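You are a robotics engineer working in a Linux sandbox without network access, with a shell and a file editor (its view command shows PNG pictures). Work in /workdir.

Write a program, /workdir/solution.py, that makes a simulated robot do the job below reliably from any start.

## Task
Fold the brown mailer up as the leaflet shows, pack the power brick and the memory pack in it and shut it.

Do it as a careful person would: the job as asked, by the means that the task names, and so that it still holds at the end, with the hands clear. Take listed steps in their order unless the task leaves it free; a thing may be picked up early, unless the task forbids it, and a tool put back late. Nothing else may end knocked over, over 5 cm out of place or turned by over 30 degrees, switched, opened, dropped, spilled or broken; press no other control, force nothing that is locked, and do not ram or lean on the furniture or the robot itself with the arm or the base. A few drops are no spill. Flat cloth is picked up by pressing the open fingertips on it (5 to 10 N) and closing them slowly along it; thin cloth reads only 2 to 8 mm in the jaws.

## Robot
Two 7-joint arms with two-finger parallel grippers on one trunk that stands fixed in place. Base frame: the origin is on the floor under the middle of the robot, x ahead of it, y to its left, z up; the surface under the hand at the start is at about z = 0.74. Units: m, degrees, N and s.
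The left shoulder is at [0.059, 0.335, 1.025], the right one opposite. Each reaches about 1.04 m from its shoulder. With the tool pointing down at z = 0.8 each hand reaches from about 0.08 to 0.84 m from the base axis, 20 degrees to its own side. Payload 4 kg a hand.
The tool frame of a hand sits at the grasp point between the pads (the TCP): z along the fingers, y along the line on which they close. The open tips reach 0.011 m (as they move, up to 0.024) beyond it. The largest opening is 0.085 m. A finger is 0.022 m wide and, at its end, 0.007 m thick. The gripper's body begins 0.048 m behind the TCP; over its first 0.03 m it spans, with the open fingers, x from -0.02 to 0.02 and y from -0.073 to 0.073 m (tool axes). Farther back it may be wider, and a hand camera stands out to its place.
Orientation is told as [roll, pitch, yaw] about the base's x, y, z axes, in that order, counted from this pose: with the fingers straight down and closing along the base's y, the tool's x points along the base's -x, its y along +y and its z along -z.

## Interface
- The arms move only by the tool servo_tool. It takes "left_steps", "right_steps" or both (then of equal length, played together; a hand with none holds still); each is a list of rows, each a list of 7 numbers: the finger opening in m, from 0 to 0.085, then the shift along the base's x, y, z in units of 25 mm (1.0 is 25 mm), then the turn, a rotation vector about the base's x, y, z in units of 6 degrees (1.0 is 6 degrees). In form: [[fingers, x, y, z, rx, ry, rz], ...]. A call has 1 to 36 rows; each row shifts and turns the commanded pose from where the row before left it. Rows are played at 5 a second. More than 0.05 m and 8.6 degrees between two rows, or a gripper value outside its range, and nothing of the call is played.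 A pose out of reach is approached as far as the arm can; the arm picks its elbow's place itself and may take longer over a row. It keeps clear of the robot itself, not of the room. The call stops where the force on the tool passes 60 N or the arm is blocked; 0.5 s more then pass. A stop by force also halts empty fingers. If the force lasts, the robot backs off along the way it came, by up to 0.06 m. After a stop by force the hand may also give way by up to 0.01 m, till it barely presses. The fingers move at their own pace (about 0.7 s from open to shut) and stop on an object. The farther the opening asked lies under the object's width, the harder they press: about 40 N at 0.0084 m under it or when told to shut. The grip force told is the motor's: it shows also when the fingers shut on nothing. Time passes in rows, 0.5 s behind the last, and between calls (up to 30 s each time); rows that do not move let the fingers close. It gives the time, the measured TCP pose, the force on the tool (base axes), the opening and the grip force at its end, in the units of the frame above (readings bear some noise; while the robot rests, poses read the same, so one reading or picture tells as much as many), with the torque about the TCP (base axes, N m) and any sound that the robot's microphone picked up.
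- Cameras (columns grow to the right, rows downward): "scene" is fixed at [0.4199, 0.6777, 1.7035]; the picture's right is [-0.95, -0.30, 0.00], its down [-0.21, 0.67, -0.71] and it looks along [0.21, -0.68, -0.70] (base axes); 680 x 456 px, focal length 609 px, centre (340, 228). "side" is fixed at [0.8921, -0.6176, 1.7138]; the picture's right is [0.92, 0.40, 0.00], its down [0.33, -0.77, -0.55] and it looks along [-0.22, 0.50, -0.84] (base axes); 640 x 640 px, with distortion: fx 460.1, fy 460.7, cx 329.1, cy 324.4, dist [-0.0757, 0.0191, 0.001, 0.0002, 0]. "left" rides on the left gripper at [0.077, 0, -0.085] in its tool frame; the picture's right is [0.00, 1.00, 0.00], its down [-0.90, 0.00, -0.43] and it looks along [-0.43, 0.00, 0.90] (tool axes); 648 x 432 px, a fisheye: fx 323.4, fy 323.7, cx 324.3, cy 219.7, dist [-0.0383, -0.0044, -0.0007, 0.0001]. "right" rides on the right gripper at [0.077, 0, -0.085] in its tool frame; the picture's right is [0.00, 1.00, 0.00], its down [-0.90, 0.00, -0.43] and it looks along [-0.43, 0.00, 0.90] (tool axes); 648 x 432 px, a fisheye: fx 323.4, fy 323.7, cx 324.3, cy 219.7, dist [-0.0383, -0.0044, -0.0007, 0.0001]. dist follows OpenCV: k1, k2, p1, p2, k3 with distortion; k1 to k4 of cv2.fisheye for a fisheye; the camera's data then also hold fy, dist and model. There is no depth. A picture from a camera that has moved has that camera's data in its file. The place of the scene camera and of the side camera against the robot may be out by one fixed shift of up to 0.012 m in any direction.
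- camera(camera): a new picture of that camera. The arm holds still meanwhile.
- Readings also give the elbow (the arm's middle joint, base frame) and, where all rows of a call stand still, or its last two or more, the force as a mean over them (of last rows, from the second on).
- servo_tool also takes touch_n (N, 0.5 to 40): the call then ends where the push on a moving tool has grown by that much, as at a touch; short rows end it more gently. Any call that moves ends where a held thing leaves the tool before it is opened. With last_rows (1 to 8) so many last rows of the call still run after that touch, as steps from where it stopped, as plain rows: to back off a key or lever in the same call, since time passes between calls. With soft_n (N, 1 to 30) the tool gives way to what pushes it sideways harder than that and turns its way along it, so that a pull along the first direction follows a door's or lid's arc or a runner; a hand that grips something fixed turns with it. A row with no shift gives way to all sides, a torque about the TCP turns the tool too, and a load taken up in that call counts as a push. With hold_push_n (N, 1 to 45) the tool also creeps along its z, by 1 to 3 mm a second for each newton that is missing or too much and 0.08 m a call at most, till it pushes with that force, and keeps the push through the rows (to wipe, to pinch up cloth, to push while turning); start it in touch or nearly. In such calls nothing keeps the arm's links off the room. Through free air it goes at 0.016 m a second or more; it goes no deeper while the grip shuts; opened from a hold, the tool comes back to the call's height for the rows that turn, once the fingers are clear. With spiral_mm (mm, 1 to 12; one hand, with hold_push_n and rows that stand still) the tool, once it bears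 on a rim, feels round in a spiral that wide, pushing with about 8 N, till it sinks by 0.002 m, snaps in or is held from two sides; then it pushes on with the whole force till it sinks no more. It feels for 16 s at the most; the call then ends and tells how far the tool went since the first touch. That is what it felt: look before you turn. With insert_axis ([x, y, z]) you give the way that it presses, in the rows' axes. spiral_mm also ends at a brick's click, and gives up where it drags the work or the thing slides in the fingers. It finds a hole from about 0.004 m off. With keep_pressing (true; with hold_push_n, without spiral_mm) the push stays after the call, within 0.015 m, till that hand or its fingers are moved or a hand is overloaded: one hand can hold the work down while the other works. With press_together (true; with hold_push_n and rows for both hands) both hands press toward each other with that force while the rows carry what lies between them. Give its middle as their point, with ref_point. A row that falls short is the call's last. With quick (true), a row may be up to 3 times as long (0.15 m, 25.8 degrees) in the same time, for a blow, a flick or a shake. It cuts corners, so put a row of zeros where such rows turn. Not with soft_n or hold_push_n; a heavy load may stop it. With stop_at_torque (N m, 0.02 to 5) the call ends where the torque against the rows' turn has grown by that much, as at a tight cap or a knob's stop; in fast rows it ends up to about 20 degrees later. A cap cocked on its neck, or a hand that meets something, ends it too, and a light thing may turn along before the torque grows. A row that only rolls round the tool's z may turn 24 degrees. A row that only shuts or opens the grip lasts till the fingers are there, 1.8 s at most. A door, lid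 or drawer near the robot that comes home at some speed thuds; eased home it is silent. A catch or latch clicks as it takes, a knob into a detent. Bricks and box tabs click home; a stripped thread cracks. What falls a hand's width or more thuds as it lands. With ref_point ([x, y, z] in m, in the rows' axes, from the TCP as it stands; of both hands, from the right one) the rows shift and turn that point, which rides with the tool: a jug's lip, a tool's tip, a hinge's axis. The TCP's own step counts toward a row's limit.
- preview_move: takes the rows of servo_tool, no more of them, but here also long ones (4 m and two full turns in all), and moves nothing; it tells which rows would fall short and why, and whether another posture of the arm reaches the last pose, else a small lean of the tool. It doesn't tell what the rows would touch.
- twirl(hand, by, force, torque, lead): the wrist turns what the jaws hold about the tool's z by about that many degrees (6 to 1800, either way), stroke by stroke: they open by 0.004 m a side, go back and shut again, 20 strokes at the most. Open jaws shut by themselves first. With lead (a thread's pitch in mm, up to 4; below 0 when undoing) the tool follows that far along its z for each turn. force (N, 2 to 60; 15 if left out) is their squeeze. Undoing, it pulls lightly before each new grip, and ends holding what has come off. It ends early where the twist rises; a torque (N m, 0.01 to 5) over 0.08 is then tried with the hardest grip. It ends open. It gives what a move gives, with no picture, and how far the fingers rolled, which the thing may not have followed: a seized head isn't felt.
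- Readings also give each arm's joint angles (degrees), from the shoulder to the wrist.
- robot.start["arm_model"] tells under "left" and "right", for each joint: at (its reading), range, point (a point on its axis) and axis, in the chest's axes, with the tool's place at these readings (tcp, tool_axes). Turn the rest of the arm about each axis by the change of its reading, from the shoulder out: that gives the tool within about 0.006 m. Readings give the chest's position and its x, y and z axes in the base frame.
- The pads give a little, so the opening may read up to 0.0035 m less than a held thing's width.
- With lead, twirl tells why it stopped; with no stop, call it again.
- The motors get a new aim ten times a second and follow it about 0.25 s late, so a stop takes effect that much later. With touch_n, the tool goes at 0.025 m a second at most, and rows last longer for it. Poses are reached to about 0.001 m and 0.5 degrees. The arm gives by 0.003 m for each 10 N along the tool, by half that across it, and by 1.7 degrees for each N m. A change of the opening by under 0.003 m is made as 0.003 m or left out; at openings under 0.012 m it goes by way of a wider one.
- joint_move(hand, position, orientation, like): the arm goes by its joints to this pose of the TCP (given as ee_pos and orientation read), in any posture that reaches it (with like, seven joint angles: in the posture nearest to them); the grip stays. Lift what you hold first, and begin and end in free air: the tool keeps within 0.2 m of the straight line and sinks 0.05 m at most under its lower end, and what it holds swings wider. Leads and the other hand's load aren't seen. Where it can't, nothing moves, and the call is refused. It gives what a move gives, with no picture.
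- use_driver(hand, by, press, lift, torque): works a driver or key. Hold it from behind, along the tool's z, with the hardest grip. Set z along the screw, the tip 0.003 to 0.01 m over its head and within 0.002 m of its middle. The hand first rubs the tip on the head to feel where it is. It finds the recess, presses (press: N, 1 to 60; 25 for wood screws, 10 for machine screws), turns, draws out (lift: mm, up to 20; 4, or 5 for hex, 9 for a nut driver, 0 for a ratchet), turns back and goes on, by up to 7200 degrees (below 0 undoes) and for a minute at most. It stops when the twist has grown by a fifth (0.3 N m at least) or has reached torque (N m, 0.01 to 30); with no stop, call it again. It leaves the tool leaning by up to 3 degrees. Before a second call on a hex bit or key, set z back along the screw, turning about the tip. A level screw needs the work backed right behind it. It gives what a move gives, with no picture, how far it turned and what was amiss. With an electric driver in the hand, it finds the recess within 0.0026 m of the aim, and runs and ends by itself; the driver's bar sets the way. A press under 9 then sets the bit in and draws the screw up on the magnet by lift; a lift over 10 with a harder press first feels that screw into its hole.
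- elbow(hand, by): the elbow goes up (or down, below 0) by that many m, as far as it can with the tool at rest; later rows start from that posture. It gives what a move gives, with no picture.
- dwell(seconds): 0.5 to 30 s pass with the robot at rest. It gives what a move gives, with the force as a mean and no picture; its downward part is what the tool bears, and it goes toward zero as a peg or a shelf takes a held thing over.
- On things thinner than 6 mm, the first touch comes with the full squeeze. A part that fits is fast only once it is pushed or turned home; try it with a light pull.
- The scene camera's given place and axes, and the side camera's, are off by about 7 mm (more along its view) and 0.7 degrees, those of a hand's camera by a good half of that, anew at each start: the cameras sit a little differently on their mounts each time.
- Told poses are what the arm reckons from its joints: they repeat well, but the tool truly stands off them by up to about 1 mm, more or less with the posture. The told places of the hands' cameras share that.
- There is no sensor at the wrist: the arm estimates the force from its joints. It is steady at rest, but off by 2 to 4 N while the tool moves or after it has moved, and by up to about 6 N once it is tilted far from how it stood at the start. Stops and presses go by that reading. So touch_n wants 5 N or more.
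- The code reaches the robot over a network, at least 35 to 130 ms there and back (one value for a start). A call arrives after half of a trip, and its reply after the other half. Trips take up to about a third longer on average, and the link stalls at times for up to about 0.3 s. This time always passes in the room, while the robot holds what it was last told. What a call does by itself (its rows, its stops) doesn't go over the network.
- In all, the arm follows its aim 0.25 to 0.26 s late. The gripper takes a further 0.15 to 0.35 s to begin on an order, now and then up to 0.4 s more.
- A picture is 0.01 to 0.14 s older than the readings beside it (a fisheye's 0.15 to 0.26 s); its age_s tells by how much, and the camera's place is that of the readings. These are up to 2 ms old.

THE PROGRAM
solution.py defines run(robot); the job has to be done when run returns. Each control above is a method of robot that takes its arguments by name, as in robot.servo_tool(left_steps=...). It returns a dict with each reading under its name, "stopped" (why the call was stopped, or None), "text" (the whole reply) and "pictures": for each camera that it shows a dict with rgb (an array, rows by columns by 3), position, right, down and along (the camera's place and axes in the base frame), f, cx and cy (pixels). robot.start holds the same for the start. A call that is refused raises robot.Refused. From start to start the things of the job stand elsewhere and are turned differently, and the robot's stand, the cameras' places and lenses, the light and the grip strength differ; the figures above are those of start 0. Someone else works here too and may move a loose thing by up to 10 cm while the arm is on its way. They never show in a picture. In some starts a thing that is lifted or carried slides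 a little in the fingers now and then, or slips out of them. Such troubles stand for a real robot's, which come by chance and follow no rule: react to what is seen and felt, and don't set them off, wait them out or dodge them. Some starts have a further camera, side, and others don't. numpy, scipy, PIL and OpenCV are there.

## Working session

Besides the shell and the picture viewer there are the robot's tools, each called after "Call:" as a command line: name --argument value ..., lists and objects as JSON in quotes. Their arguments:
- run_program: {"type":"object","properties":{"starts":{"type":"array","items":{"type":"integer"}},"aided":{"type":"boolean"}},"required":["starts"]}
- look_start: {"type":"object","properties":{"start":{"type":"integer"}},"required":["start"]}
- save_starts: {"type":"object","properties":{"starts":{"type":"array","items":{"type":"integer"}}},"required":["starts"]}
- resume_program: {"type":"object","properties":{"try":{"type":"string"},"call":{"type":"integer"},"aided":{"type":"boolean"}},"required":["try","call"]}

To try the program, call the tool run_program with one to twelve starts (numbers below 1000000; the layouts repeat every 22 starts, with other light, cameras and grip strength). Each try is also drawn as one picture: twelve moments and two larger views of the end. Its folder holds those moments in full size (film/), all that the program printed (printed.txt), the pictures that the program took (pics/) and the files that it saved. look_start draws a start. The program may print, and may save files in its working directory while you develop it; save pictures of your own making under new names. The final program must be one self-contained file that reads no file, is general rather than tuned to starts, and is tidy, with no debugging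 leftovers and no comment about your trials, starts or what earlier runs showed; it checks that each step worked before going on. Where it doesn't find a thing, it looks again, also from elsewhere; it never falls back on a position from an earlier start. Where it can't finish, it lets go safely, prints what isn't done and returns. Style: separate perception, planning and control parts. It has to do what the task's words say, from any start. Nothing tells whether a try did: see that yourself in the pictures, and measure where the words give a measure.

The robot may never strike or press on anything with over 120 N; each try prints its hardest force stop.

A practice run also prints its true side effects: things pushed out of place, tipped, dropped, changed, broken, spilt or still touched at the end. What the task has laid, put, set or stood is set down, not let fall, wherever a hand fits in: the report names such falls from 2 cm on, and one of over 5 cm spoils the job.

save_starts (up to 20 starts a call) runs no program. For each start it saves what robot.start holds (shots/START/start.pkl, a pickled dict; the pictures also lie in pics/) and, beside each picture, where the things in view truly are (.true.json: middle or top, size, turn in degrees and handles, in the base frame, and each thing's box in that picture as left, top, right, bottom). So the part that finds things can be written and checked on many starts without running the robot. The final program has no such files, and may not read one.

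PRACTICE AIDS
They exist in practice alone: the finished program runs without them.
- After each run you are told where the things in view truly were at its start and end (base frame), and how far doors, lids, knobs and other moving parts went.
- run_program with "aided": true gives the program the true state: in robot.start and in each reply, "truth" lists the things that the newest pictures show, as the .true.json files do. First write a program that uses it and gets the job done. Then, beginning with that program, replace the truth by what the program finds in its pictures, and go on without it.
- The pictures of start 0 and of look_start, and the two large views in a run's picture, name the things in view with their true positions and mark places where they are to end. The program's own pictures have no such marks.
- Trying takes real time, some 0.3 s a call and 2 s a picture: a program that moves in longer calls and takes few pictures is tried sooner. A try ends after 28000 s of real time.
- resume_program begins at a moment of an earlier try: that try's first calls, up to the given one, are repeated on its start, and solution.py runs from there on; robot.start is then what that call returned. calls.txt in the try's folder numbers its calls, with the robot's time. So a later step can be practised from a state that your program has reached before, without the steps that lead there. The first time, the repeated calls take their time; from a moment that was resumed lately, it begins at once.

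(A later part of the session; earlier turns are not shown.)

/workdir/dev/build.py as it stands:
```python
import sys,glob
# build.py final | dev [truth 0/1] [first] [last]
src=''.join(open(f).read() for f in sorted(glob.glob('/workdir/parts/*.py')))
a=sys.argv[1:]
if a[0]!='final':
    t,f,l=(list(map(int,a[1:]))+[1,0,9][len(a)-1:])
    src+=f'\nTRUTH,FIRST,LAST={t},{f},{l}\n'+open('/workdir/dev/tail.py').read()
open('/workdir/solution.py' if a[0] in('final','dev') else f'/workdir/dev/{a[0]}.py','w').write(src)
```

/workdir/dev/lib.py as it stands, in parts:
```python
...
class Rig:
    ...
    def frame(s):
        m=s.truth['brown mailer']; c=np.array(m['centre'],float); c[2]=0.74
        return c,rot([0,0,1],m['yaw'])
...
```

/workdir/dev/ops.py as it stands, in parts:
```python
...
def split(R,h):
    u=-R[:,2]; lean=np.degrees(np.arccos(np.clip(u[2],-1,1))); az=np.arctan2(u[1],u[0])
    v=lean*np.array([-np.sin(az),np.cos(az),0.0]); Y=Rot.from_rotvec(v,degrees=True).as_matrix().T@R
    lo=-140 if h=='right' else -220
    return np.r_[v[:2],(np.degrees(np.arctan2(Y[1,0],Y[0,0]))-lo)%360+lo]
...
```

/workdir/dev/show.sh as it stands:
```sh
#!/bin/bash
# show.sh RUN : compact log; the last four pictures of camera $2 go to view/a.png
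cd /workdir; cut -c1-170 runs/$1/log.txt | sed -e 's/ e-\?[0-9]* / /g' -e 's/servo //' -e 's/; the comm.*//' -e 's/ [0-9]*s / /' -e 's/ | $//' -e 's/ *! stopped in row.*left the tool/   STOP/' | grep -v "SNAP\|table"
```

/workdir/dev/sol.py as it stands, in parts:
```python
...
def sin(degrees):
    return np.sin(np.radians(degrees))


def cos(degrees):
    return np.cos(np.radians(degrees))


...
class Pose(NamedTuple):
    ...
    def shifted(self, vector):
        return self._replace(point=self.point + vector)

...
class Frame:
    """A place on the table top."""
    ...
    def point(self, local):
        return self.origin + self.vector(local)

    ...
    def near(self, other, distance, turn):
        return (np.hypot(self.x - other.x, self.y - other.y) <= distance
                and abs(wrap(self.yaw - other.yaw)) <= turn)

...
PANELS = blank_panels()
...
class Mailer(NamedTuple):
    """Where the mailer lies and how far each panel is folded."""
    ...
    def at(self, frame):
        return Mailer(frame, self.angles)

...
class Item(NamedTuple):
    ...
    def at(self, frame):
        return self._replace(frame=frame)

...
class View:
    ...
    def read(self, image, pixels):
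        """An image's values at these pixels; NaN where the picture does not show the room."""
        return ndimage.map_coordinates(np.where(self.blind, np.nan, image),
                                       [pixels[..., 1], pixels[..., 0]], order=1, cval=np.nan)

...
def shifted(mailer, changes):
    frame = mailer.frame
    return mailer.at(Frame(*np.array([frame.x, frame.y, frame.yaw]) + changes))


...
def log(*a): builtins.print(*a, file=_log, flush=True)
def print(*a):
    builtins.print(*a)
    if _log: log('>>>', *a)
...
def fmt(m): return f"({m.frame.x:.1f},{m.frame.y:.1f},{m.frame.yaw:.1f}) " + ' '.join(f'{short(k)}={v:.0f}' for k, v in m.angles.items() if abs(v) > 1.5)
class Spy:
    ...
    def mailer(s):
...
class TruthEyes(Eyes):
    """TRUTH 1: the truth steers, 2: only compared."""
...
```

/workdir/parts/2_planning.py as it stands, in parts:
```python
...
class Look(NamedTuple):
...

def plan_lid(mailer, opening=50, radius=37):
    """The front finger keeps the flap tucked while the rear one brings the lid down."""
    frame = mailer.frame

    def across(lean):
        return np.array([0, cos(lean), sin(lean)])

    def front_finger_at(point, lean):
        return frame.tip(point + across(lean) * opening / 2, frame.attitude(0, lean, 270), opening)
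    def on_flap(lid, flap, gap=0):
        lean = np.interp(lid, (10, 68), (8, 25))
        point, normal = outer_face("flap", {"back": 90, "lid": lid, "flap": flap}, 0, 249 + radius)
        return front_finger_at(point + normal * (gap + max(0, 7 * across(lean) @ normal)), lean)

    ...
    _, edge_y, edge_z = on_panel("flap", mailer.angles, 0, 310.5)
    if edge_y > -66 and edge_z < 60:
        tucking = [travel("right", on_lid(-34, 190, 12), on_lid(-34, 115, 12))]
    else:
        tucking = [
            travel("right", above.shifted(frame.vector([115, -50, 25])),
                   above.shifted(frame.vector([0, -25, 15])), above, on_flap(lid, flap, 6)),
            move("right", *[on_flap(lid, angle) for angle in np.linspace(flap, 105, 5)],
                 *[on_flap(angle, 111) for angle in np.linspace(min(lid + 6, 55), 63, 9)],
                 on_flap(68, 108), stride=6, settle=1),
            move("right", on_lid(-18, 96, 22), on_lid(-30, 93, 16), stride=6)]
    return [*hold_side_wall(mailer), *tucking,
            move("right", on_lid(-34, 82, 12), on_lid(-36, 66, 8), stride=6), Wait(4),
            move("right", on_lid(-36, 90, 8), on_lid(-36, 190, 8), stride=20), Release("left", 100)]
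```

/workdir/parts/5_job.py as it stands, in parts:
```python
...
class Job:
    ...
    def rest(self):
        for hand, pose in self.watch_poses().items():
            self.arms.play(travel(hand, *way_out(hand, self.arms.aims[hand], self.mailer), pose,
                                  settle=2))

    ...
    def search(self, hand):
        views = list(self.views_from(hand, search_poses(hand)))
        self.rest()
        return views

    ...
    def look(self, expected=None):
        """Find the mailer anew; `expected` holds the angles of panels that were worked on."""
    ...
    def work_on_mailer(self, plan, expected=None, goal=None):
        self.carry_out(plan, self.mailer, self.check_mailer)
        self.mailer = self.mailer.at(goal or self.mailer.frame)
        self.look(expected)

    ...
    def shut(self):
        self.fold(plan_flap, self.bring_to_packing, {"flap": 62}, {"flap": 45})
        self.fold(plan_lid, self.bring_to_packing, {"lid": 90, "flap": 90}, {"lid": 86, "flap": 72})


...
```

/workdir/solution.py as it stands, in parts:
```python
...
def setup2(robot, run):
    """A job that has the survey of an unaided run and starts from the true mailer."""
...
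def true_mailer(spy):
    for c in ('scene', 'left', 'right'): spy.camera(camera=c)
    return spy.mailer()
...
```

Call:
resume_program --try "079_start105" --call 401 --aided true

```text
start 105: the program ran to its end; ended at 1064 s after 27 calls; force stops 0; side effects: none; picture: runs/080_start105/film.png
truly, at the start (base frame, m): brown mailer middle [0.517, 0.004, 0.741], turned -100.0 degrees; power brick middle [0.593, 0.294, 0.752], turned -24.0 degrees; brown mailer inside top [0.521, 0.004, 0.743], turned -100.0 degrees; memory pack middle [0.592, -0.272, 0.749], turned -140.0 degrees; brown mailer right wall top middle [0.488, -0.168, 0.741], turned to 0.0 degrees (shut 90.0, open 0.0); brown mailer right inner wall middle [0.481, -0.204, 0.741], turned to 0.0 degrees (shut 90.0, open 0.0); brown mailer right outer wall middle [0.494, -0.131, 0.741], turned to 0.0 degrees (shut 90.0, open 0.0); brown mailer right back ear middle [0.589, -0.137, 0.741], turned to 0.0 degrees (shut 90.0, open 0.0); brown mailer right front ear middle [0.403, -0.105, 0.741], turned to -0.0 degrees (shut 90.0, open 0.0); brown mailer left inner wall middle [0.553, 0.213, 0.741], turned to 0.0 degrees (shut 90.0, open 0.0); brown mailer right lid wing middle [0.685, -0.144, 0.741], turned to 0.0 degrees (shut 90.0, open 0.0); brown mailer left wall top middle [0.547, 0.177, 0.741], turned to 0.0 degrees (shut 90.0, open 0.0); brown mailer left front ear middle [0.446, 0.146, 0.741], turned to -0.0 degrees (shut 90.0, open 0.0); brown mailer left outer wall middle [0.541, 0.14, 0.741], turned to 0.0 degrees (shut 90.0, open 0.0); brown mailer back wall middle [0.612, -0.012, 0.741], turned to -0.0 degrees (shut 90.0, open 0.0); brown mailer front wall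 middle [0.424, 0.02, 0.741], turned to 0.0 degrees (shut 90.0, open 0.0)
truly, at the end (base frame, m): brown mailer middle [0.528, 0.029, 0.741], turned -102.0 degrees; power brick middle [0.54, 0.044, 0.755], turned -12.0 degrees; brown mailer inside top [0.532, 0.028, 0.743], turned -102.0 degrees; memory pack middle [0.528, -0.026, 0.752], turned -6.0 degrees; brown mailer right lid wing middle [0.511, -0.061, 0.839], turned to 91.2 degrees (shut 90.0, open 0.0); brown mailer left lid wing middle [0.548, 0.119, 0.839], turned to 90.1 degrees (shut 90.0, open 0.0); brown mailer right wall top middle [0.508, -0.069, 0.809], turned to 91.8 degrees (shut 90.0, open 0.0); brown mailer tuck flap middle [0.481, 0.039, 0.892], turned to 63.4 degrees (shut 90.0, open 0.0); brown mailer left wall top middle [0.548, 0.127, 0.809], turned to 91.1 degrees (shut 90.0, open 0.0); brown mailer right outer wall middle [0.507, -0.072, 0.776], turned to 89.6 degrees (shut 90.0, open 0.0); brown mailer lid middle [0.548, 0.025, 0.855], turned to 39.9 degrees (shut 90.0, open 0.0); brown mailer right inner wall middle [0.508, -0.065, 0.776], turned to 87.6 degrees (shut 90.0, open 0.0); brown mailer right back ear middle [0.54, -0.076, 0.774], turned to 89.6 degrees (shut 90.0, open 0.0); brown mailer right front ear middle [0.474, -0.062, 0.775], turned to 89.5 degrees (shut 90.0, open 0.0); brown mailer left front ear middle [0.515, 0.134, 0.775], turned to 89.5 degrees (shut 90.0, open 0.0); brown mailer left outer wall middle [0.549, 0.13, 0.776], turned to 89.6 degrees (shut 90.0, open 0.0)
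truly, parts that move: brown mailer right wall top turns from 90 (shut) to 0 (open) degrees: 0 at the start, 0 to 99.2 on the way, 91.8 at the end; brown mailer right inner wall turns from 90 (shut) to 0 (open) degrees: 0 at the start, 0 to 108.8 on the way, 87.6 at the end; brown mailer right outer wall turns from 90 (shut) to 0 (open) degrees: 0 at the start, 0 to 93.4 on the way, 89.6 at the end; brown mailer right back ear turns from 90 (shut) to 0 (open) degrees: 0 at the start, -1.1 to 147.1 on the way, 89.6 at the end; brown mailer right front ear turns from 90 (shut) to 0 (open) degrees: -0 at the start, -0.9 to 150.6 on the way, 89.5 at the end; brown mailer left inner wall turns from 90 (shut) to 0 (open) degrees: 0 at the start, 0 to 109 on the way, 88.3 at the end; brown mailer right lid wing turns from 90 (shut) to 0 (open) degrees: 0 at the start, 0 to 158 on the way, 91.2 at the end; brown mailer left wall top turns from 90 (shut) to 0 (open) degrees: 0 at the start, 0 to 99.6 on the way, 91.1 at the end
```

```bash
cd /workdir && dev/show.sh 080_start105; for r in 078_start22 078_start23; do dev/show.sh $r | tail -26; done
```

```text
(555.3,34.3,-90.0) flap=61 LFE=90 LW=90 LO=90 LT=93 LI=86 RFE=90 RBE=90 RW=91 RO=90 RT=93 RI=86
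[4] L4(-230,-50,270) f[0,-1,-1] g0 | (555.3,34.3,-90.0) flap=61 LFE=90 LW=90 LO=90 LT=93 LI=86 RFE=90 RBE=90 RW=91 RO=90 RT=93 RI=86
[5] R4(230,-50,270) f[-1,0,-1] g0 | LBE=90
  look (555.3,34.3,-90.0) flap=61 LFE=90 LBE=90 LW=90 LO=90 LT=93 LI=86 RFE=90 RBE=90 RW=91 RO=90 RT=93 RI=86 q0.89 ERR [-1.4 +1.2 -0.5] 
== plan_lid {} {'left': (None, 100), 'right': (None, 41)}
[8] L21(-110,-16,81) f[1,0,-1] g0 | (555.4,34.4,-89.7) front=91 back=89
[9] L6(-110,-15,66) f[0,-1,11] g0
[10] L4(-110,-14,66) f[-2,-5,26] g0
[11] L3(-111,-14,66) f[0,-2,23] g0
  unmoved True [-1.5 +1.1 -0.8]
[13] R23(-0,64,225) f[-1,-1,1] g50 | (555.7,34.4,-89.6) LI=87
[14] R36(-1,-30,99) f[0,-2,4] g52 | back=91 lid=58 flap=106
[15] R3(-1,-31,96) f[2,-3,13] g53 | front=90 lid=59
[16] R4(1,-31,100) f[1,1,4] g52 | (542.1,31.1,-95.9) front=89 flap=104
   STOP
[17] L3(-114,-14,64) f[-1,1,19] g0 | flap=103
[18] R3(1,-34,98) f[5,9,18] g55 | (542.1,30.9,-96.0) front=85 lid=60 flap=99
[19] R5(1,-32,98) f[12,5,47] g60 | lid=67 flap=92 LT=92 RT=92
[20] dwell | (541.8,31.3,-96.0) flap=91 LT=91 LI=88
[21] R7(0,-37,184) f[-1,0,-1] g50 | (528.0,29.2,-101.8) front=89 lid=40 flap=63
[22] L3(-117,-16,73) f[1,0,-1] g0
[23] L3(-116,-16,153) f[0,0,0] g0
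[24] L23(-226,-72,270) f[1,1,-1] g0 | (528.0,29.3,-102.0) RI=88
[25] R25(223,24,268) f[-1,1,-1] g0 | (528.0,29.0,-102.0)
  look (528.0,29.0,-102.0) front=89 back=91 lid=40 flap=63 LFE=90 LBE=90 LW=90 LO=90 LT=91 LI=88 RFE=90 RBE=90 RW=91 RO=90 RT=92 RI=88 q0.93 ERR [-1.8 +1.1 -0.1] flap-3 L
[381] L4(-110,-15,86) f[-1,0,-1] g0
[382] L3(-109,-16,168) f[0,0,0] g0
[383] L23(-231,-44,271) f[1,0,0] g0 | (566.7,31.1,-88.9) RI=87
[384] R36(228,-47,270) f[-1,0,-1] g0 | (567.0,31.0,-89.0)
[385] R5(229,-52,270) f[-1,-2,-1] g0
  look (567.0,31.0,-89.0) front=91 back=89 flap=62 LFE=90 LBE=90 LW=93 LO=90 LT=93 LI=87 RFE=90 RBE=90 RW=92 RO=90 RT=93 RI=87 q0.95 ERR [+0.2 -0.5 +0.4] LFE-4 LBE-5 LT+8
== plan_lid {} {'left': (None, 100), 'right': ([-2, 11, -28, 103, 19, 49, -35], 47)}
[388] joint R0(228,-52,270) f[-1,-1,-1] g0
[389] L21(-109,-16,79) f[-1,3,2] g0 | (566.7,30.9,-89.1)
[390] L6(-109,-15,67) f[-2,-4,10] g0
[391] L5(-108,-15,67) f[-3,-3,29] g0
[392] L3(-109,-15,67) f[-2,0,22] g0
  unmoved True 0.95 [+0.5 -0.4 +0.4]
[394] R23(1,66,225) f[-2,1,0] g50
[395] R36(0,-28,99) f[-1,-3,4] g51 | back=91 lid=58 flap=110
[396] R3(0,-31,89) f[-3,-3,3] g51 | (566.7,30.9,-89.0) lid=65 flap=107
[397] R4(1,-53,87) f[-2,0,2] g50 | front=89 lid=74 flap=101
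[398] R5(1,-60,64) f[0,1,3] g50 | lid=91 flap=88
[399] dwell
[400] R7(1,-60,186) f[-2,0,-1] g50 | (566.7,30.9,-89.1)
[401] L4(-110,-16,87) f[0,-1,0] g0
[402] L3(-110,-15,167) f[-2,0,1] g0 | (566.7,30.9,-89.0)
[403] L23(-230,-46,270) f[0,0,-2] g0 | (566.9,31.1,-89.0)
[404] R25(229,-52,270) f[-2,-1,-1] g0 | (567.0,31.0,-89.0)
  look (567.0,31.0,-89.0) front=89 back=91 lid=91 flap=88 LFE=90 LBE=90 LW=93 LO=90 LT=93 LI=87 RFE=90 RBE=90 RW=92 RO=90 RT=93 RI=87 q0.99 ERR [+0.1 -0.3 +0.3] lid+5 LFE
##### END real (567.1,30.7,-88.7) front=90 back=89 lid=96 flap=90 LFE=84 LBE=86 LW=93 LO=90 LT=100 LI=86 RFE=87 RBE=87 RW=93 RO=89 RT=86 RI=92
[395] R1(13,10,268) f[3,0,1] g0
[396] L4(-112,-13,86) f[-1,0,-2] g0
[397] L3(-111,-13,166) f[-1,2,0] g0
[398] L23(-232,-48,270) f[-3,1,-2] g0 | (556.6,38.1,-90.2)
[399] R36(228,-43,270) f[2,0,0] g0 | (556.7,38.0,-90.0)
[400] R5(228,-48,270) f[2,-2,0] g0
  look (556.7,38.0,-90.0) front=91 back=89 flap=62 LFE=90 LBE=90 LW=92 LO=90 LT=92 LI=88 RFE=90 RBE=90 RW=94 RO=90 RT=90 RI=89 q0.95 ERR [+0.9 +2.0 -0.8] LBE-4 LT-5 LI-3 
== plan_lid {} {'left': (None, 100), 'right': (None, 39)}
[403] L21(-113,-12,81) f[-2,2,-1] g0 | (556.7,37.9,-90.1)
[404] L6(-111,-12,66) f[-2,0,10] g0
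[405] L4(-111,-12,66) f[-5,-5,27] g0
[406] L3(-112,-12,66) f[-1,2,22] g0
  unmoved True 0.97 [+0.9 +2.0 -0.7]
[408] R23(-1,66,224) f[3,-2,0] g50 | RW=93
[409] R36(-3,-27,99) f[1,-3,3] g51 | back=91 lid=58 flap=111
[410] R3(-3,-31,90) f[2,-5,4] g51 | lid=64 flap=108
[411] R4(-3,-52,87) f[1,0,3] g50 | (556.8,37.9,-90.0) front=89 lid=74 flap=102
[412] R5(-3,-59,64) f[5,-1,4] g50 | lid=91 flap=88
[413] dwell
[414] R7(-2,-60,187) f[2,-2,1] g50 | (556.6,37.7,-90.3)
[415] L4(-112,-12,86) f[-1,1,-1] g0
[416] L3(-112,-12,166) f[-1,1,-1] g0 | (556.8,37.9,-90.0)
[417] L23(-232,-49,271) f[0,2,-2] g0
[418] R25(229,-48,270) f[3,-2,-2] g0 | (556.7,37.7,-90.0)
  look (556.7,37.7,-90.0) front=89 back=91 lid=91 flap=88 LFE=90 LBE=90 LW=92 LO=90 LT=92 LI=88 RFE=90 RBE=90 RW=93 RO=90 RT=90 RI=89 q0.99 ERR [+0.0 +1.7 -0.4] back-3 li
##### END real (556.7,39.4,-90.4) front=90 back=89 lid=97 flap=90 LFE=89 LBE=84 LW=94 LO=98 LT=87 LI=85 RFE=87 RBE=85 RW=95 RO=89 RT=85 RI=92
```

```bash
cd /workdir && python - <<'E'
p='parts/2_planning.py'; s=open(p).read()
a="""                 *[on_flap(angle, 111) for angle in np.linspace(min(lid + 6, 55), 63, 9)],
                 on_flap(68, 108), stride=6, settle=1),
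"""
b="""                 *[on_flap(angle, tuck) for angle in np.linspace(min(lid + 6, 55), 65, 9)],
                 on_flap(69, tuck - 6), stride=6, settle=1),
"""
assert a in s
s=s.replace(a,b).replace("def plan_lid(mailer, opening=50, radius=37):","def plan_lid(mailer, opening=50, radius=37, tuck=120):")
open(p,'w').write(s)
E
cat > dev/lid_exp.py <<'E'
def run(robot):
    spy, job = setup2(robot, '079_start105')
    m = true_mailer(spy); log(fmt(m))
    m = Mailer(Frame(*m.frame.point((DX, DY, 0))[:2], m.frame.yaw), {**{k: 90 for k in PANELS if k not in ('bottom', 'lid', 'flap')}, **m.angles})
    job.mailer = m; job.rest()
    def plan(m):
        out = []
        for s in plan_lid(m):
            if isinstance(s, Move) and len(s.paths.get('right', ())) > 10:
                P = s.paths['right']; out += [s._replace(paths={'right': P[a:b]}, settle=0) for a, b in ((0, 5), (5, 8), (8, 11), (11, 13), (13, 14), (14, 15))]
            else: out.append(s)
        return out
    try: job.work_on_mailer(plan if SPLIT else plan_lid, {"lid": 90, "flap": 90})
    except Exception: log(traceback.format_exc())
E
(echo "DX,DY,SPLIT=0,-4,1"; cat dev/lid_exp.py) | dev/exp.sh
```

```text
(no output)
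```

Call:
resume_program --try "079_start105" --call 401 --aided true

```text
start 105: the program ran to its end; ended at 1064 s after 29 calls; force stops 0; side effects: none; picture: runs/081_start105/film.png
truly, at the start (base frame, m): brown mailer middle [0.517, 0.004, 0.741], turned -100.0 degrees; power brick middle [0.593, 0.294, 0.752], turned -24.0 degrees; brown mailer inside top [0.521, 0.004, 0.743], turned -100.0 degrees; memory pack middle [0.592, -0.272, 0.749], turned -140.0 degrees; brown mailer right wall top middle [0.488, -0.168, 0.741], turned to 0.0 degrees (shut 90.0, open 0.0); brown mailer right inner wall middle [0.481, -0.204, 0.741], turned to 0.0 degrees (shut 90.0, open 0.0); brown mailer right outer wall middle [0.494, -0.131, 0.741], turned to 0.0 degrees (shut 90.0, open 0.0); brown mailer right back ear middle [0.589, -0.137, 0.741], turned to 0.0 degrees (shut 90.0, open 0.0); brown mailer right front ear middle [0.403, -0.105, 0.741], turned to -0.0 degrees (shut 90.0, open 0.0); brown mailer left inner wall middle [0.553, 0.213, 0.741], turned to 0.0 degrees (shut 90.0, open 0.0); brown mailer right lid wing middle [0.685, -0.144, 0.741], turned to 0.0 degrees (shut 90.0, open 0.0); brown mailer left wall top middle [0.547, 0.177, 0.741], turned to 0.0 degrees (shut 90.0, open 0.0); brown mailer left front ear middle [0.446, 0.146, 0.741], turned to -0.0 degrees (shut 90.0, open 0.0); brown mailer left outer wall middle [0.541, 0.14, 0.741], turned to 0.0 degrees (shut 90.0, open 0.0); brown mailer back wall middle [0.612, -0.012, 0.741], turned to -0.0 degrees (shut 90.0, open 0.0); brown mailer front wall middle [0.424, 0.02, 0.741], turned to 0.0 degrees (shut 90.0, open 0.0)
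truly, at the end (base frame, m): power brick middle [0.564, 0.051, 0.755], turned 0.0 degrees; brown mailer inside top [0.56, 0.034, 0.743], turned -90.0 degrees; memory pack middle [0.567, -0.019, 0.752], turned 6.0 degrees; brown mailer right wall top middle [0.556, -0.066, 0.809], turned to 92.5 degrees (shut 90.0, open 0.0); brown mailer left wall top middle [0.556, 0.134, 0.809], turned to 92.8 degrees (shut 90.0, open 0.0); brown mailer right outer wall middle [0.556, -0.069, 0.776], turned to 89.6 degrees (shut 90.0, open 0.0); brown mailer left outer wall middle [0.556, 0.138, 0.776], turned to 89.6 degrees (shut 90.0, open 0.0); brown mailer right lid wing middle [0.556, -0.057, 0.782], turned to 91.3 degrees (shut 90.0, open 0.0); brown mailer left lid wing middle [0.557, 0.126, 0.782], turned to 90.1 degrees (shut 90.0, open 0.0); brown mailer right inner wall middle [0.556, -0.062, 0.776], turned to 86.9 degrees (shut 90.0, open 0.0); brown mailer left inner wall middle [0.556, 0.13, 0.776], turned to 86.6 degrees (shut 90.0, open 0.0); brown mailer lid middle [0.556, 0.034, 0.807], turned to 91.1 degrees (shut 90.0, open 0.0); brown mailer front wall middle [0.494, 0.034, 0.775], turned to 89.3 degrees (shut 90.0, open 0.0); brown mailer tuck flap middle [0.497, 0.034, 0.774], turned to 88.5 degrees (shut 90.0, open 0.0); brown mailer back wall middle [0.617, 0.034, 0.776], turned to 91.1 degrees (shut 90.0, open 0.0)
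truly, parts that move: brown mailer right wall top turns from 90 (shut) to 0 (open) degrees: 0 at the start, 0 to 92.9 on the way, 92.5 at the end; brown mailer right inner wall turns from 90 (shut) to 0 (open) degrees: 0 at the start, 0 to 86.9 on the way, 86.9 at the end; brown mailer right outer wall turns from 90 (shut) to 0 (open) degrees: 0 at the start, 0 to 89.6 on the way, 89.6 at the end; brown mailer right back ear turns from 90 (shut) to 0 (open) degrees: 0 at the start, 0 to 0 on the way, 0 at the end; brown mailer right front ear turns from 90 (shut) to 0 (open) degrees: -0 at the start, -0 to 89.6 on the way, 89.5 at the end; brown mailer left inner wall turns from 90 (shut) to 0 (open) degrees: 0 at the start, 0 to 86.6 on the way, 86.6 at the end; brown mailer right lid wing turns from 90 (shut) to 0 (open) degrees: 0 at the start, 0 to 91.3 on the way, 91.3 at the end; brown mailer left wall top turns from 90 (shut) to 0 (open) degrees: 0 at the start, 0 to 92.9 on the way, 92.8 at the end
```

```bash
cd /workdir && dev/show.sh 081_start105 | tail -n +9; (echo "DX,DY,SPLIT=0,4,1"; cat dev/lid_exp.py) | dev/exp.sh
```

```text
  unmoved True [-4.3 +0.2 -0.2]
[11] R23(1,60,224) f[-1,-1,0] g50 | (555.7,34.2,-90.1)
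[12] R10(-0,46,186) f[0,-1,5] g50 | back=90 lid=2 flap=99 RI=87
[13] R9(0,15,160) f[-1,-1,2] g50 | back=91 lid=12 flap=113
[14] R9(-0,-13,133) f[1,0,2] g52 | lid=33 flap=111
[15] R6(-0,-26,109) f[0,-2,5] g52 | lid=50 flap=110
[16] R3(-1,-29,97) f[-3,-3,6] g52 | lid=59 flap=109
[17] R2(-1,-33,87) f[-2,-1,6] g52 | front=90 lid=66 flap=105
[18] R5(0,-45,88) f[0,1,0] g50 | (555.8,34.2,-90.0) front=89 lid=70 flap=103
   STOP
[19] L3(-111,-19,65) f[1,-4,25] g0 | (555.8,33.9,-90.0)
[20] R3(-1,-58,87) f[-1,2,1] g50 | lid=74 flap=101 RT=92
[21] R5(-0,-65,62) f[-2,-1,3] g50 | lid=91 flap=88
[22] dwell
[23] R7(-0,-66,186) f[-1,1,0] g50 | (555.7,33.9,-90.1)
[24] L4(-111,-18,85) f[1,0,0] g0
[25] L3(-112,-18,165) f[0,-1,0] g0 | (555.8,33.9,-90.0)
[26] L23(-230,-55,270) f[1,2,-1] g0 | (555.8,34.1,-90.0)
[27] R25(230,-54,269) f[-1,0,-2] g0 | (555.9,34.0,-90.0)
  look (555.8,34.0,-90.0) front=89 back=91 lid=91 flap=88 LFE=90 LW=90 LO=90 LT=93 LI=87 RFE=90 RW=91 RO=90 RT=92 RI=87 q0.97 ERR [-2.0 +1.9 -0.5] lid+8
```

Call:
resume_program --try "079_start105" --call 401 --aided true

```text
start 105: the program ran to its end; ended at 1065 s after 29 calls; force stops 0; side effects: none; picture: runs/082_start105/film.png
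truly, at the start (base frame, m): brown mailer middle [0.517, 0.004, 0.741], turned -100.0 degrees; power brick middle [0.593, 0.294, 0.752], turned -24.0 degrees; brown mailer inside top [0.521, 0.004, 0.743], turned -100.0 degrees; memory pack middle [0.592, -0.272, 0.749], turned -140.0 degrees; brown mailer right wall top middle [0.488, -0.168, 0.741], turned to 0.0 degrees (shut 90.0, open 0.0); brown mailer right inner wall middle [0.481, -0.204, 0.741], turned to 0.0 degrees (shut 90.0, open 0.0); brown mailer right outer wall middle [0.494, -0.131, 0.741], turned to 0.0 degrees (shut 90.0, open 0.0); brown mailer right back ear middle [0.589, -0.137, 0.741], turned to 0.0 degrees (shut 90.0, open 0.0); brown mailer right front ear middle [0.403, -0.105, 0.741], turned to -0.0 degrees (shut 90.0, open 0.0); brown mailer left inner wall middle [0.553, 0.213, 0.741], turned to 0.0 degrees (shut 90.0, open 0.0); brown mailer right lid wing middle [0.685, -0.144, 0.741], turned to 0.0 degrees (shut 90.0, open 0.0); brown mailer left wall top middle [0.547, 0.177, 0.741], turned to 0.0 degrees (shut 90.0, open 0.0); brown mailer left front ear middle [0.446, 0.146, 0.741], turned to -0.0 degrees (shut 90.0, open 0.0); brown mailer left outer wall middle [0.541, 0.14, 0.741], turned to 0.0 degrees (shut 90.0, open 0.0); brown mailer back wall middle [0.612, -0.012, 0.741], turned to -0.0 degrees (shut 90.0, open 0.0); brown mailer front wall middle [0.424, 0.02, 0.741], turned to 0.0 degrees (shut 90.0, open 0.0)
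truly, at the end (base frame, m): power brick middle [0.563, 0.051, 0.755], turned 0.0 degrees; brown mailer inside top [0.559, 0.034, 0.743], turned -90.0 degrees; memory pack middle [0.566, -0.018, 0.752], turned 5.0 degrees; brown mailer right wall top middle [0.555, -0.066, 0.809], turned to 92.8 degrees (shut 90.0, open 0.0); brown mailer left wall top middle [0.555, 0.134, 0.809], turned to 92.8 degrees (shut 90.0, open 0.0); brown mailer right outer wall middle [0.555, -0.069, 0.776], turned to 89.6 degrees (shut 90.0, open 0.0); brown mailer left lid wing middle [0.556, 0.126, 0.782], turned to 90.1 degrees (shut 90.0, open 0.0); brown mailer left outer wall middle [0.555, 0.138, 0.776], turned to 89.6 degrees (shut 90.0, open 0.0); brown mailer right lid wing middle [0.555, -0.057, 0.782], turned to 91.3 degrees (shut 90.0, open 0.0); brown mailer right inner wall middle [0.555, -0.062, 0.776], turned to 86.6 degrees (shut 90.0, open 0.0); brown mailer left inner wall middle [0.555, 0.131, 0.776], turned to 86.6 degrees (shut 90.0, open 0.0); brown mailer lid middle [0.555, 0.034, 0.807], turned to 91.0 degrees (shut 90.0, open 0.0); brown mailer front wall middle [0.493, 0.034, 0.775], turned to 89.2 degrees (shut 90.0, open 0.0); brown mailer tuck flap middle [0.496, 0.034, 0.775], turned to 88.7 degrees (shut 90.0, open 0.0); brown mailer back wall middle [0.616, 0.034, 0.776], turned to 91.1 degrees (shut 90.0, open 0.0)
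truly, parts that move: brown mailer right wall top turns from 90 (shut) to 0 (open) degrees: 0 at the start, 0 to 92.9 on the way, 92.8 at the end; brown mailer right inner wall turns from 90 (shut) to 0 (open) degrees: 0 at the start, 0 to 86.6 on the way, 86.6 at the end; brown mailer right outer wall turns from 90 (shut) to 0 (open) degrees: 0 at the start, 0 to 89.6 on the way, 89.6 at the end; brown mailer right back ear turns from 90 (shut) to 0 (open) degrees: 0 at the start, 0 to 0 on the way, 0 at the end; brown mailer right front ear turns from 90 (shut) to 0 (open) degrees: -0 at the start, -0 to 89.6 on the way, 89.5 at the end; brown mailer left inner wall turns from 90 (shut) to 0 (open) degrees: 0 at the start, 0 to 86.6 on the way, 86.6 at the end; brown mailer right lid wing turns from 90 (shut) to 0 (open) degrees: 0 at the start, 0 to 91.3 on the way, 91.3 at the end; brown mailer left wall top turns from 90 (shut) to 0 (open) degrees: 0 at the start, 0 to 92.9 on the way, 92.8 at the end
```

```bash
cd /workdir && dev/show.sh 082_start105 | tail -n +9
```

```text
  unmoved True [+3.9 -0.1 -0.3]
[11] R23(1,67,224) f[-1,-2,2] g50
[12] R9(0,55,187) f[-2,-1,4] g50 | back=90 flap=100 RI=87
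[13] R9(0,24,160) f[-1,0,2] g50 | back=91 lid=9 flap=119
[14] R9(0,-3,134) f[0,1,4] g52 | lid=27
[15] R6(-0,-15,110) f[0,0,6] g52 | lid=44 flap=120
[16] R3(-0,-19,97) f[-2,-2,6] g52 | (555.7,34.4,-89.6) lid=54 flap=121
[17] R2(-0,-24,89) f[0,0,5] g52 | lid=62 flap=117
[18] R5(1,-42,88) f[0,3,2] g50 | (554.8,34.2,-90.0) front=89 lid=70 flap=103
   STOP
[19] L3(-110,-9,66) f[0,-2,23] g0
[20] R2(-0,-49,87) f[0,0,1] g50 | lid=73 flap=102
[21] R5(-0,-56,63) f[-1,0,6] g50 | lid=91 flap=89
[22] dwell
[23] R7(-0,-57,186) f[-2,-1,0] g49 | (554.7,34.2,-90.1)
[24] L4(-111,-9,85) f[2,1,0] g0
[25] L3(-111,-8,165) f[2,-2,1] g0 | (554.8,34.2,-90.0)
[26] L23(-231,-45,270) f[0,0,-1] g0 | (554.8,34.1,-90.0)
[27] R25(229,-45,270) f[-1,0,0] g0 | (554.8,34.3,-90.0)
  look (554.8,34.2,-90.0) front=89 back=91 lid=91 flap=89 LFE=90 LW=90 LO=90 LT=93 LI=87 RFE=90 RW=91 RO=90 RT=93 RI=87 q0.98 ERR [-1.8 +1.9 -0.5] lid+8 LO+6
```

```bash
cd /workdir && sed -i 's/radius=37, tuck=120/radius=37, tuck=122/' parts/2_planning.py && dev/exp.sh <<'E'
def run(robot):
    spy, job = setup2(robot, '079_start105')
    m = true_mailer(spy); log(fmt(m))
    job.mailer = Mailer(m.frame, {**{k: 90 for k in PANELS if k not in ('bottom', 'lid', 'flap')}, **m.angles})
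    try: job.look({"lid": 90, "flap": 90}); job.shut()
    except Exception: log(traceback.format_exc())
E
python - <<'E'
import re,glob,numpy as np
for f in sorted(glob.glob('/workdir/runs/078_*/log.txt')):
    E=np.array([list(map(float,m)) for m in re.findall(r'look .*ERR \[(\S+) (\S+) (\S+)\]',open(f).read())])
    print(f.split('/')[-2],'mean',E.mean(0).round(1),'max',np.abs(E).max(0))
E
```

```text
078_start22 mean [ 0.6 -1.1  0.2] max [1.3 2.  0.7]
078_start23 mean [ 1.1  1.4 -0.2] max [2.5 2.7 0.8]
078_start24 mean [-0.2 -0.1  0. ] max [0.8 0.8 0.8]
078_start25 mean [ 1.2 -0.9 -0.1] max [1.7 1.7 0.8]
078_start26 mean [ 0.8 -0.2  0. ] max [1.4 0.9 0.5]
078_start27 mean [ 0.9 -1.   0.1] max [1.7 1.7 0.6]
078_start28 mean [-0.3 -0.3 -0.2] max [1.  0.9 0.7]
078_start29 mean [-1.   0.2  0.1] max [2.9 2.  0.5]
078_start30 mean [-1.4 -0.7 -0.2] max [2.2 1.5 0.8]
078_start31 mean [ 0.4  0.2 -0. ] max [0.9 1.3 0.5]
078_start32 mean [ 0.3 -0.1  0.1] max [1.2 1.4 0.5]
078_start33 mean [-0.4  1.3 -0.3] max [1.4 2.8 0.7]
```

Call:
resume_program --try "079_start105" --call 423 --aided true

```text
start 105: the program ran to its end; ended at 1115 s after 25 calls; force stops 0; side effects: none; picture: runs/083_start105/film.png
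truly, at the start (base frame, m): brown mailer middle [0.517, 0.004, 0.741], turned -100.0 degrees; power brick middle [0.593, 0.294, 0.752], turned -24.0 degrees; brown mailer inside top [0.521, 0.004, 0.743], turned -100.0 degrees; memory pack middle [0.592, -0.272, 0.749], turned -140.0 degrees; brown mailer right wall top middle [0.488, -0.168, 0.741], turned to 0.0 degrees (shut 90.0, open 0.0); brown mailer right inner wall middle [0.481, -0.204, 0.741], turned to 0.0 degrees (shut 90.0, open 0.0); brown mailer right outer wall middle [0.494, -0.131, 0.741], turned to 0.0 degrees (shut 90.0, open 0.0); brown mailer right back ear middle [0.589, -0.137, 0.741], turned to 0.0 degrees (shut 90.0, open 0.0); brown mailer right front ear middle [0.403, -0.105, 0.741], turned to -0.0 degrees (shut 90.0, open 0.0); brown mailer left inner wall middle [0.553, 0.213, 0.741], turned to 0.0 degrees (shut 90.0, open 0.0); brown mailer right lid wing middle [0.685, -0.144, 0.741], turned to 0.0 degrees (shut 90.0, open 0.0); brown mailer left wall top middle [0.547, 0.177, 0.741], turned to 0.0 degrees (shut 90.0, open 0.0); brown mailer left front ear middle [0.446, 0.146, 0.741], turned to -0.0 degrees (shut 90.0, open 0.0); brown mailer left outer wall middle [0.541, 0.14, 0.741], turned to 0.0 degrees (shut 90.0, open 0.0); brown mailer back wall middle [0.612, -0.012, 0.741], turned to -0.0 degrees (shut 90.0, open 0.0); brown mailer front wall middle [0.424, 0.02, 0.741], turned to 0.0 degrees (shut 90.0, open 0.0)
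truly, at the end (base frame, m): power brick middle [0.55, 0.047, 0.755], turned -6.0 degrees; brown mailer inside top [0.544, 0.03, 0.743], turned -96.0 degrees; memory pack middle [0.546, -0.023, 0.752], turned 0.0 degrees; brown mailer right wall top middle [0.529, -0.069, 0.809], turned to 91.8 degrees (shut 90.0, open 0.0); brown mailer left wall top middle [0.551, 0.13, 0.809], turned to 92.4 degrees (shut 90.0, open 0.0); brown mailer right outer wall middle [0.529, -0.072, 0.776], turned to 89.6 degrees (shut 90.0, open 0.0); brown mailer right lid wing middle [0.531, -0.06, 0.782], turned to 91.2 degrees (shut 90.0, open 0.0); brown mailer right inner wall middle [0.53, -0.065, 0.776], turned to 87.6 degrees (shut 90.0, open 0.0); brown mailer left lid wing middle [0.551, 0.122, 0.782], turned to 90.1 degrees (shut 90.0, open 0.0); brown mailer left outer wall middle [0.551, 0.134, 0.776], turned to 89.6 degrees (shut 90.0, open 0.0); brown mailer left inner wall middle [0.551, 0.127, 0.776], turned to 87.0 degrees (shut 90.0, open 0.0); brown mailer lid middle [0.54, 0.031, 0.807], turned to 91.1 degrees (shut 90.0, open 0.0); brown mailer front wall middle [0.479, 0.038, 0.775], turned to 89.3 degrees (shut 90.0, open 0.0); brown mailer tuck flap middle [0.482, 0.037, 0.774], turned to 88.5 degrees (shut 90.0, open 0.0); brown mailer back wall middle [0.601, 0.024, 0.776], turned to 91.1 degrees (shut 90.0, open 0.0)
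truly, parts that move: brown mailer right wall top turns from 90 (shut) to 0 (open) degrees: 0 at the start, 0 to 92.9 on the way, 91.8 at the end; brown mailer right inner wall turns from 90 (shut) to 0 (open) degrees: 0 at the start, 0 to 87.6 on the way, 87.6 at the end; brown mailer right outer wall turns from 90 (shut) to 0 (open) degrees: 0 at the start, 0 to 89.6 on the way, 89.6 at the end; brown mailer right back ear turns from 90 (shut) to 0 (open) degrees: 0 at the start, 0 to 0 on the way, 0 at the end; brown mailer right front ear turns from 90 (shut) to 0 (open) degrees: -0 at the start, -0 to 89.6 on the way, 89.6 at the end; brown mailer left inner wall turns from 90 (shut) to 0 (open) degrees: 0 at the start, 0 to 87 on the way, 87 at the end; brown mailer right lid wing turns from 90 (shut) to 0 (open) degrees: 0 at the start, 0 to 91.3 on the way, 91.2 at the end; brown mailer left wall top turns from 90 (shut) to 0 (open) degrees: 0 at the start, 0 to 92.9 on the way, 92.4 at the end
```

```bash
cd /workdir && dev/show.sh 083_start105 | cut -c1-150
```

```text
(540.0,31.0,-96.2) front=91 back=91 lid=53 flap=56 LFE=90 LW=90 LO=90 LT=92 LI=87 RFE=90 RW=91 RO=90 RT=92 RI=87
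[4] L4(-222,-88,270) f[1,1,1] g0 | (540.0,31.0,-96.2) front=91 back=91 lid=53 flap=56 LFE=90 LW=90 LO=90 LT=92 LI=87 RFE=90 RW=91 RO=90 RT=92 RI=87
[5] R4(235,-38,270) f[-1,1,-2] g0
  look (540.0,31.0,-96.2) front=91 back=91 lid=53 flap=56 LFE=90 LW=90 LO=90 LT=92 LI=87 RFE=90 RW=91 RO=90 RT=92 RI=87 q0.98 ERR [-2.4 +1.1 -0.3] 
== plan_lid {} {'left': (None, 100), 'right': ([32, 4, 8, 110, 11, 46, -30], 38)}
[8] joint R0(235,-38,269) f[-2,-1,0] g0
[9] L20(-110,-17,81) f[2,0,1] g0
[10] L6(-111,-16,66) f[1,-1,10] g0
[11] L5(-110,-16,66) f[0,-5,28] g0
[12] L3(-111,-16,66) f[2,0,25] g0
  unmoved True [-2.4 +1.1 -0.3]
[14] R24(-1,-53,148) f[-2,-2,0] g50
[15] R23(-1,-29,87) f[-1,-3,2] g51 | back=88 lid=70 flap=106
[16] R5(-2,-56,87) f[-1,1,1] g49 | front=89 back=91 lid=74 flap=101 RI=88
[17] R5(-2,-63,63) f[-1,-1,2] g49 | lid=91 flap=88
[18] dwell | (540.0,30.8,-96.2)
[19] R7(-2,-63,187) f[-2,-2,-1] g49 | (540.0,30.6,-96.1)
[20] L4(-113,-15,86) f[2,0,1] g0
[21] L3(-113,-16,166) f[1,-1,2] g0
[22] L22(-224,-90,270) f[1,0,1] g0
[23] R26(235,-42,270) f[-1,-1,1] g0
  look (540.0,31.0,-96.0) front=89 back=91 lid=91 flap=88 LFE=90 LW=90 LO=90 LT=92 LI=87 RFE=90 RW=91 RO=90 RT=92 RI=88 q0.94 ERR [-3.4 +0.6 -0.6] lid
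```

```bash
cd /workdir && cat > dev/stress.py <<'E'
BIASES = [(3.3 * cos(a), 3.3 * sin(a), 0) for a in range(0, 360, 45)] + [(1.5, 0, 1.3), (-1.5, 0, -1.3), (0, 1.5, -1.3), (0, -1.5, 1.3)]
_find = TruthEyes.find_mailer
def biased_find(s, views, mailer, expected):
    m = _find(s, views, mailer, expected)
    b = BIASES[int(re.search(r'start(\d+)', os.getcwd()).group(1)) % 12]
    return m and shifted(m.at(s.spy.mailer().frame), np.array(b))
TruthEyes.find_mailer = biased_find
TruthEyes.unmoved = lambda s, views, mailer: mailer.frame.near(s.spy.mailer().frame, 9, 4)
E
dev/exp.sh < dev/stress.py; cat dev/summary.py
```

```text
import sys,glob,re,collections
for run in sorted(glob.glob(f'/workdir/runs/{sys.argv[1]}*'),key=lambda r:int(r.split('start')[-1])):
    L=open(run+'/log.txt').read().split('\n'); tag=''; out=[]; plans=[]
    for l in L:
        if l.startswith('== '):
            tag=l.split()[1].replace('plan_','')+('' if "'hand'" not in l else l.split("'hand': '")[1][0].upper()); plans.append(tag)
        l=re.sub(r'; the commanded pose.*|\(the readings.*','',l)
        if l.startswith(('>>>','   REF')) or (l.startswith('   !') and 'held thing' not in l and 'click' not in l) or 'Error' in l or 'Trouble:' in l: out.append(f'{tag}: {l.strip()[:110]}')
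        m=re.search(r'ERR \[(\S+) (\S+) (\S+)\](.*)',l)
        if l.startswith('  look') and ('NONE' in l or m and (max(abs(float(m[1])),abs(float(m[2])))>3.5 or abs(float(m[3]))>1.3 or float(re.search(r' q(\S+)',l)[1])<0.75 or any(abs(int(v))>5 for k,v in re.findall(r'(\w+?)([+-]\d+)',m[4]) if k in('front','back','LO','RO','LW','RW') or tag[:4]=='ears' or k in('flap','lid') and tag!='lid'))): out.append(f"{tag}: {l[l.index(' q') if m else 0:][:120]}")
        if l.startswith('  item') and m and max(abs(float(m[1])),abs(float(m[2])))>8: out.append(f'{tag}: {l.strip()[:110]}')
        if l.startswith('  slid') and (abs(float(l.split()[1])-float(l.split()[3]))>4 or abs(float(l.split()[3]))>6): out.append(f'{tag}: {l.strip()}')
        if ' elbow ' in l: out.append(f'{tag}: elbow')
    c=collections.Counter(plans); once=('stroke','parking','carry','packing')
    print(run.split('/')[-1],[l for l in L if l.startswith('#####')][-1][6:150],{k:v for k,v in c.items() if v>1 or k in('nudge','drawing_near','dragging')},'clicks',sum(l.count('click') for l in L),[l for l in L if l.startswith('  table')][:1])
    for t,n in collections.Counter(out).items(): print('    ',t,f'x{n}' if n>1 else '')
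```

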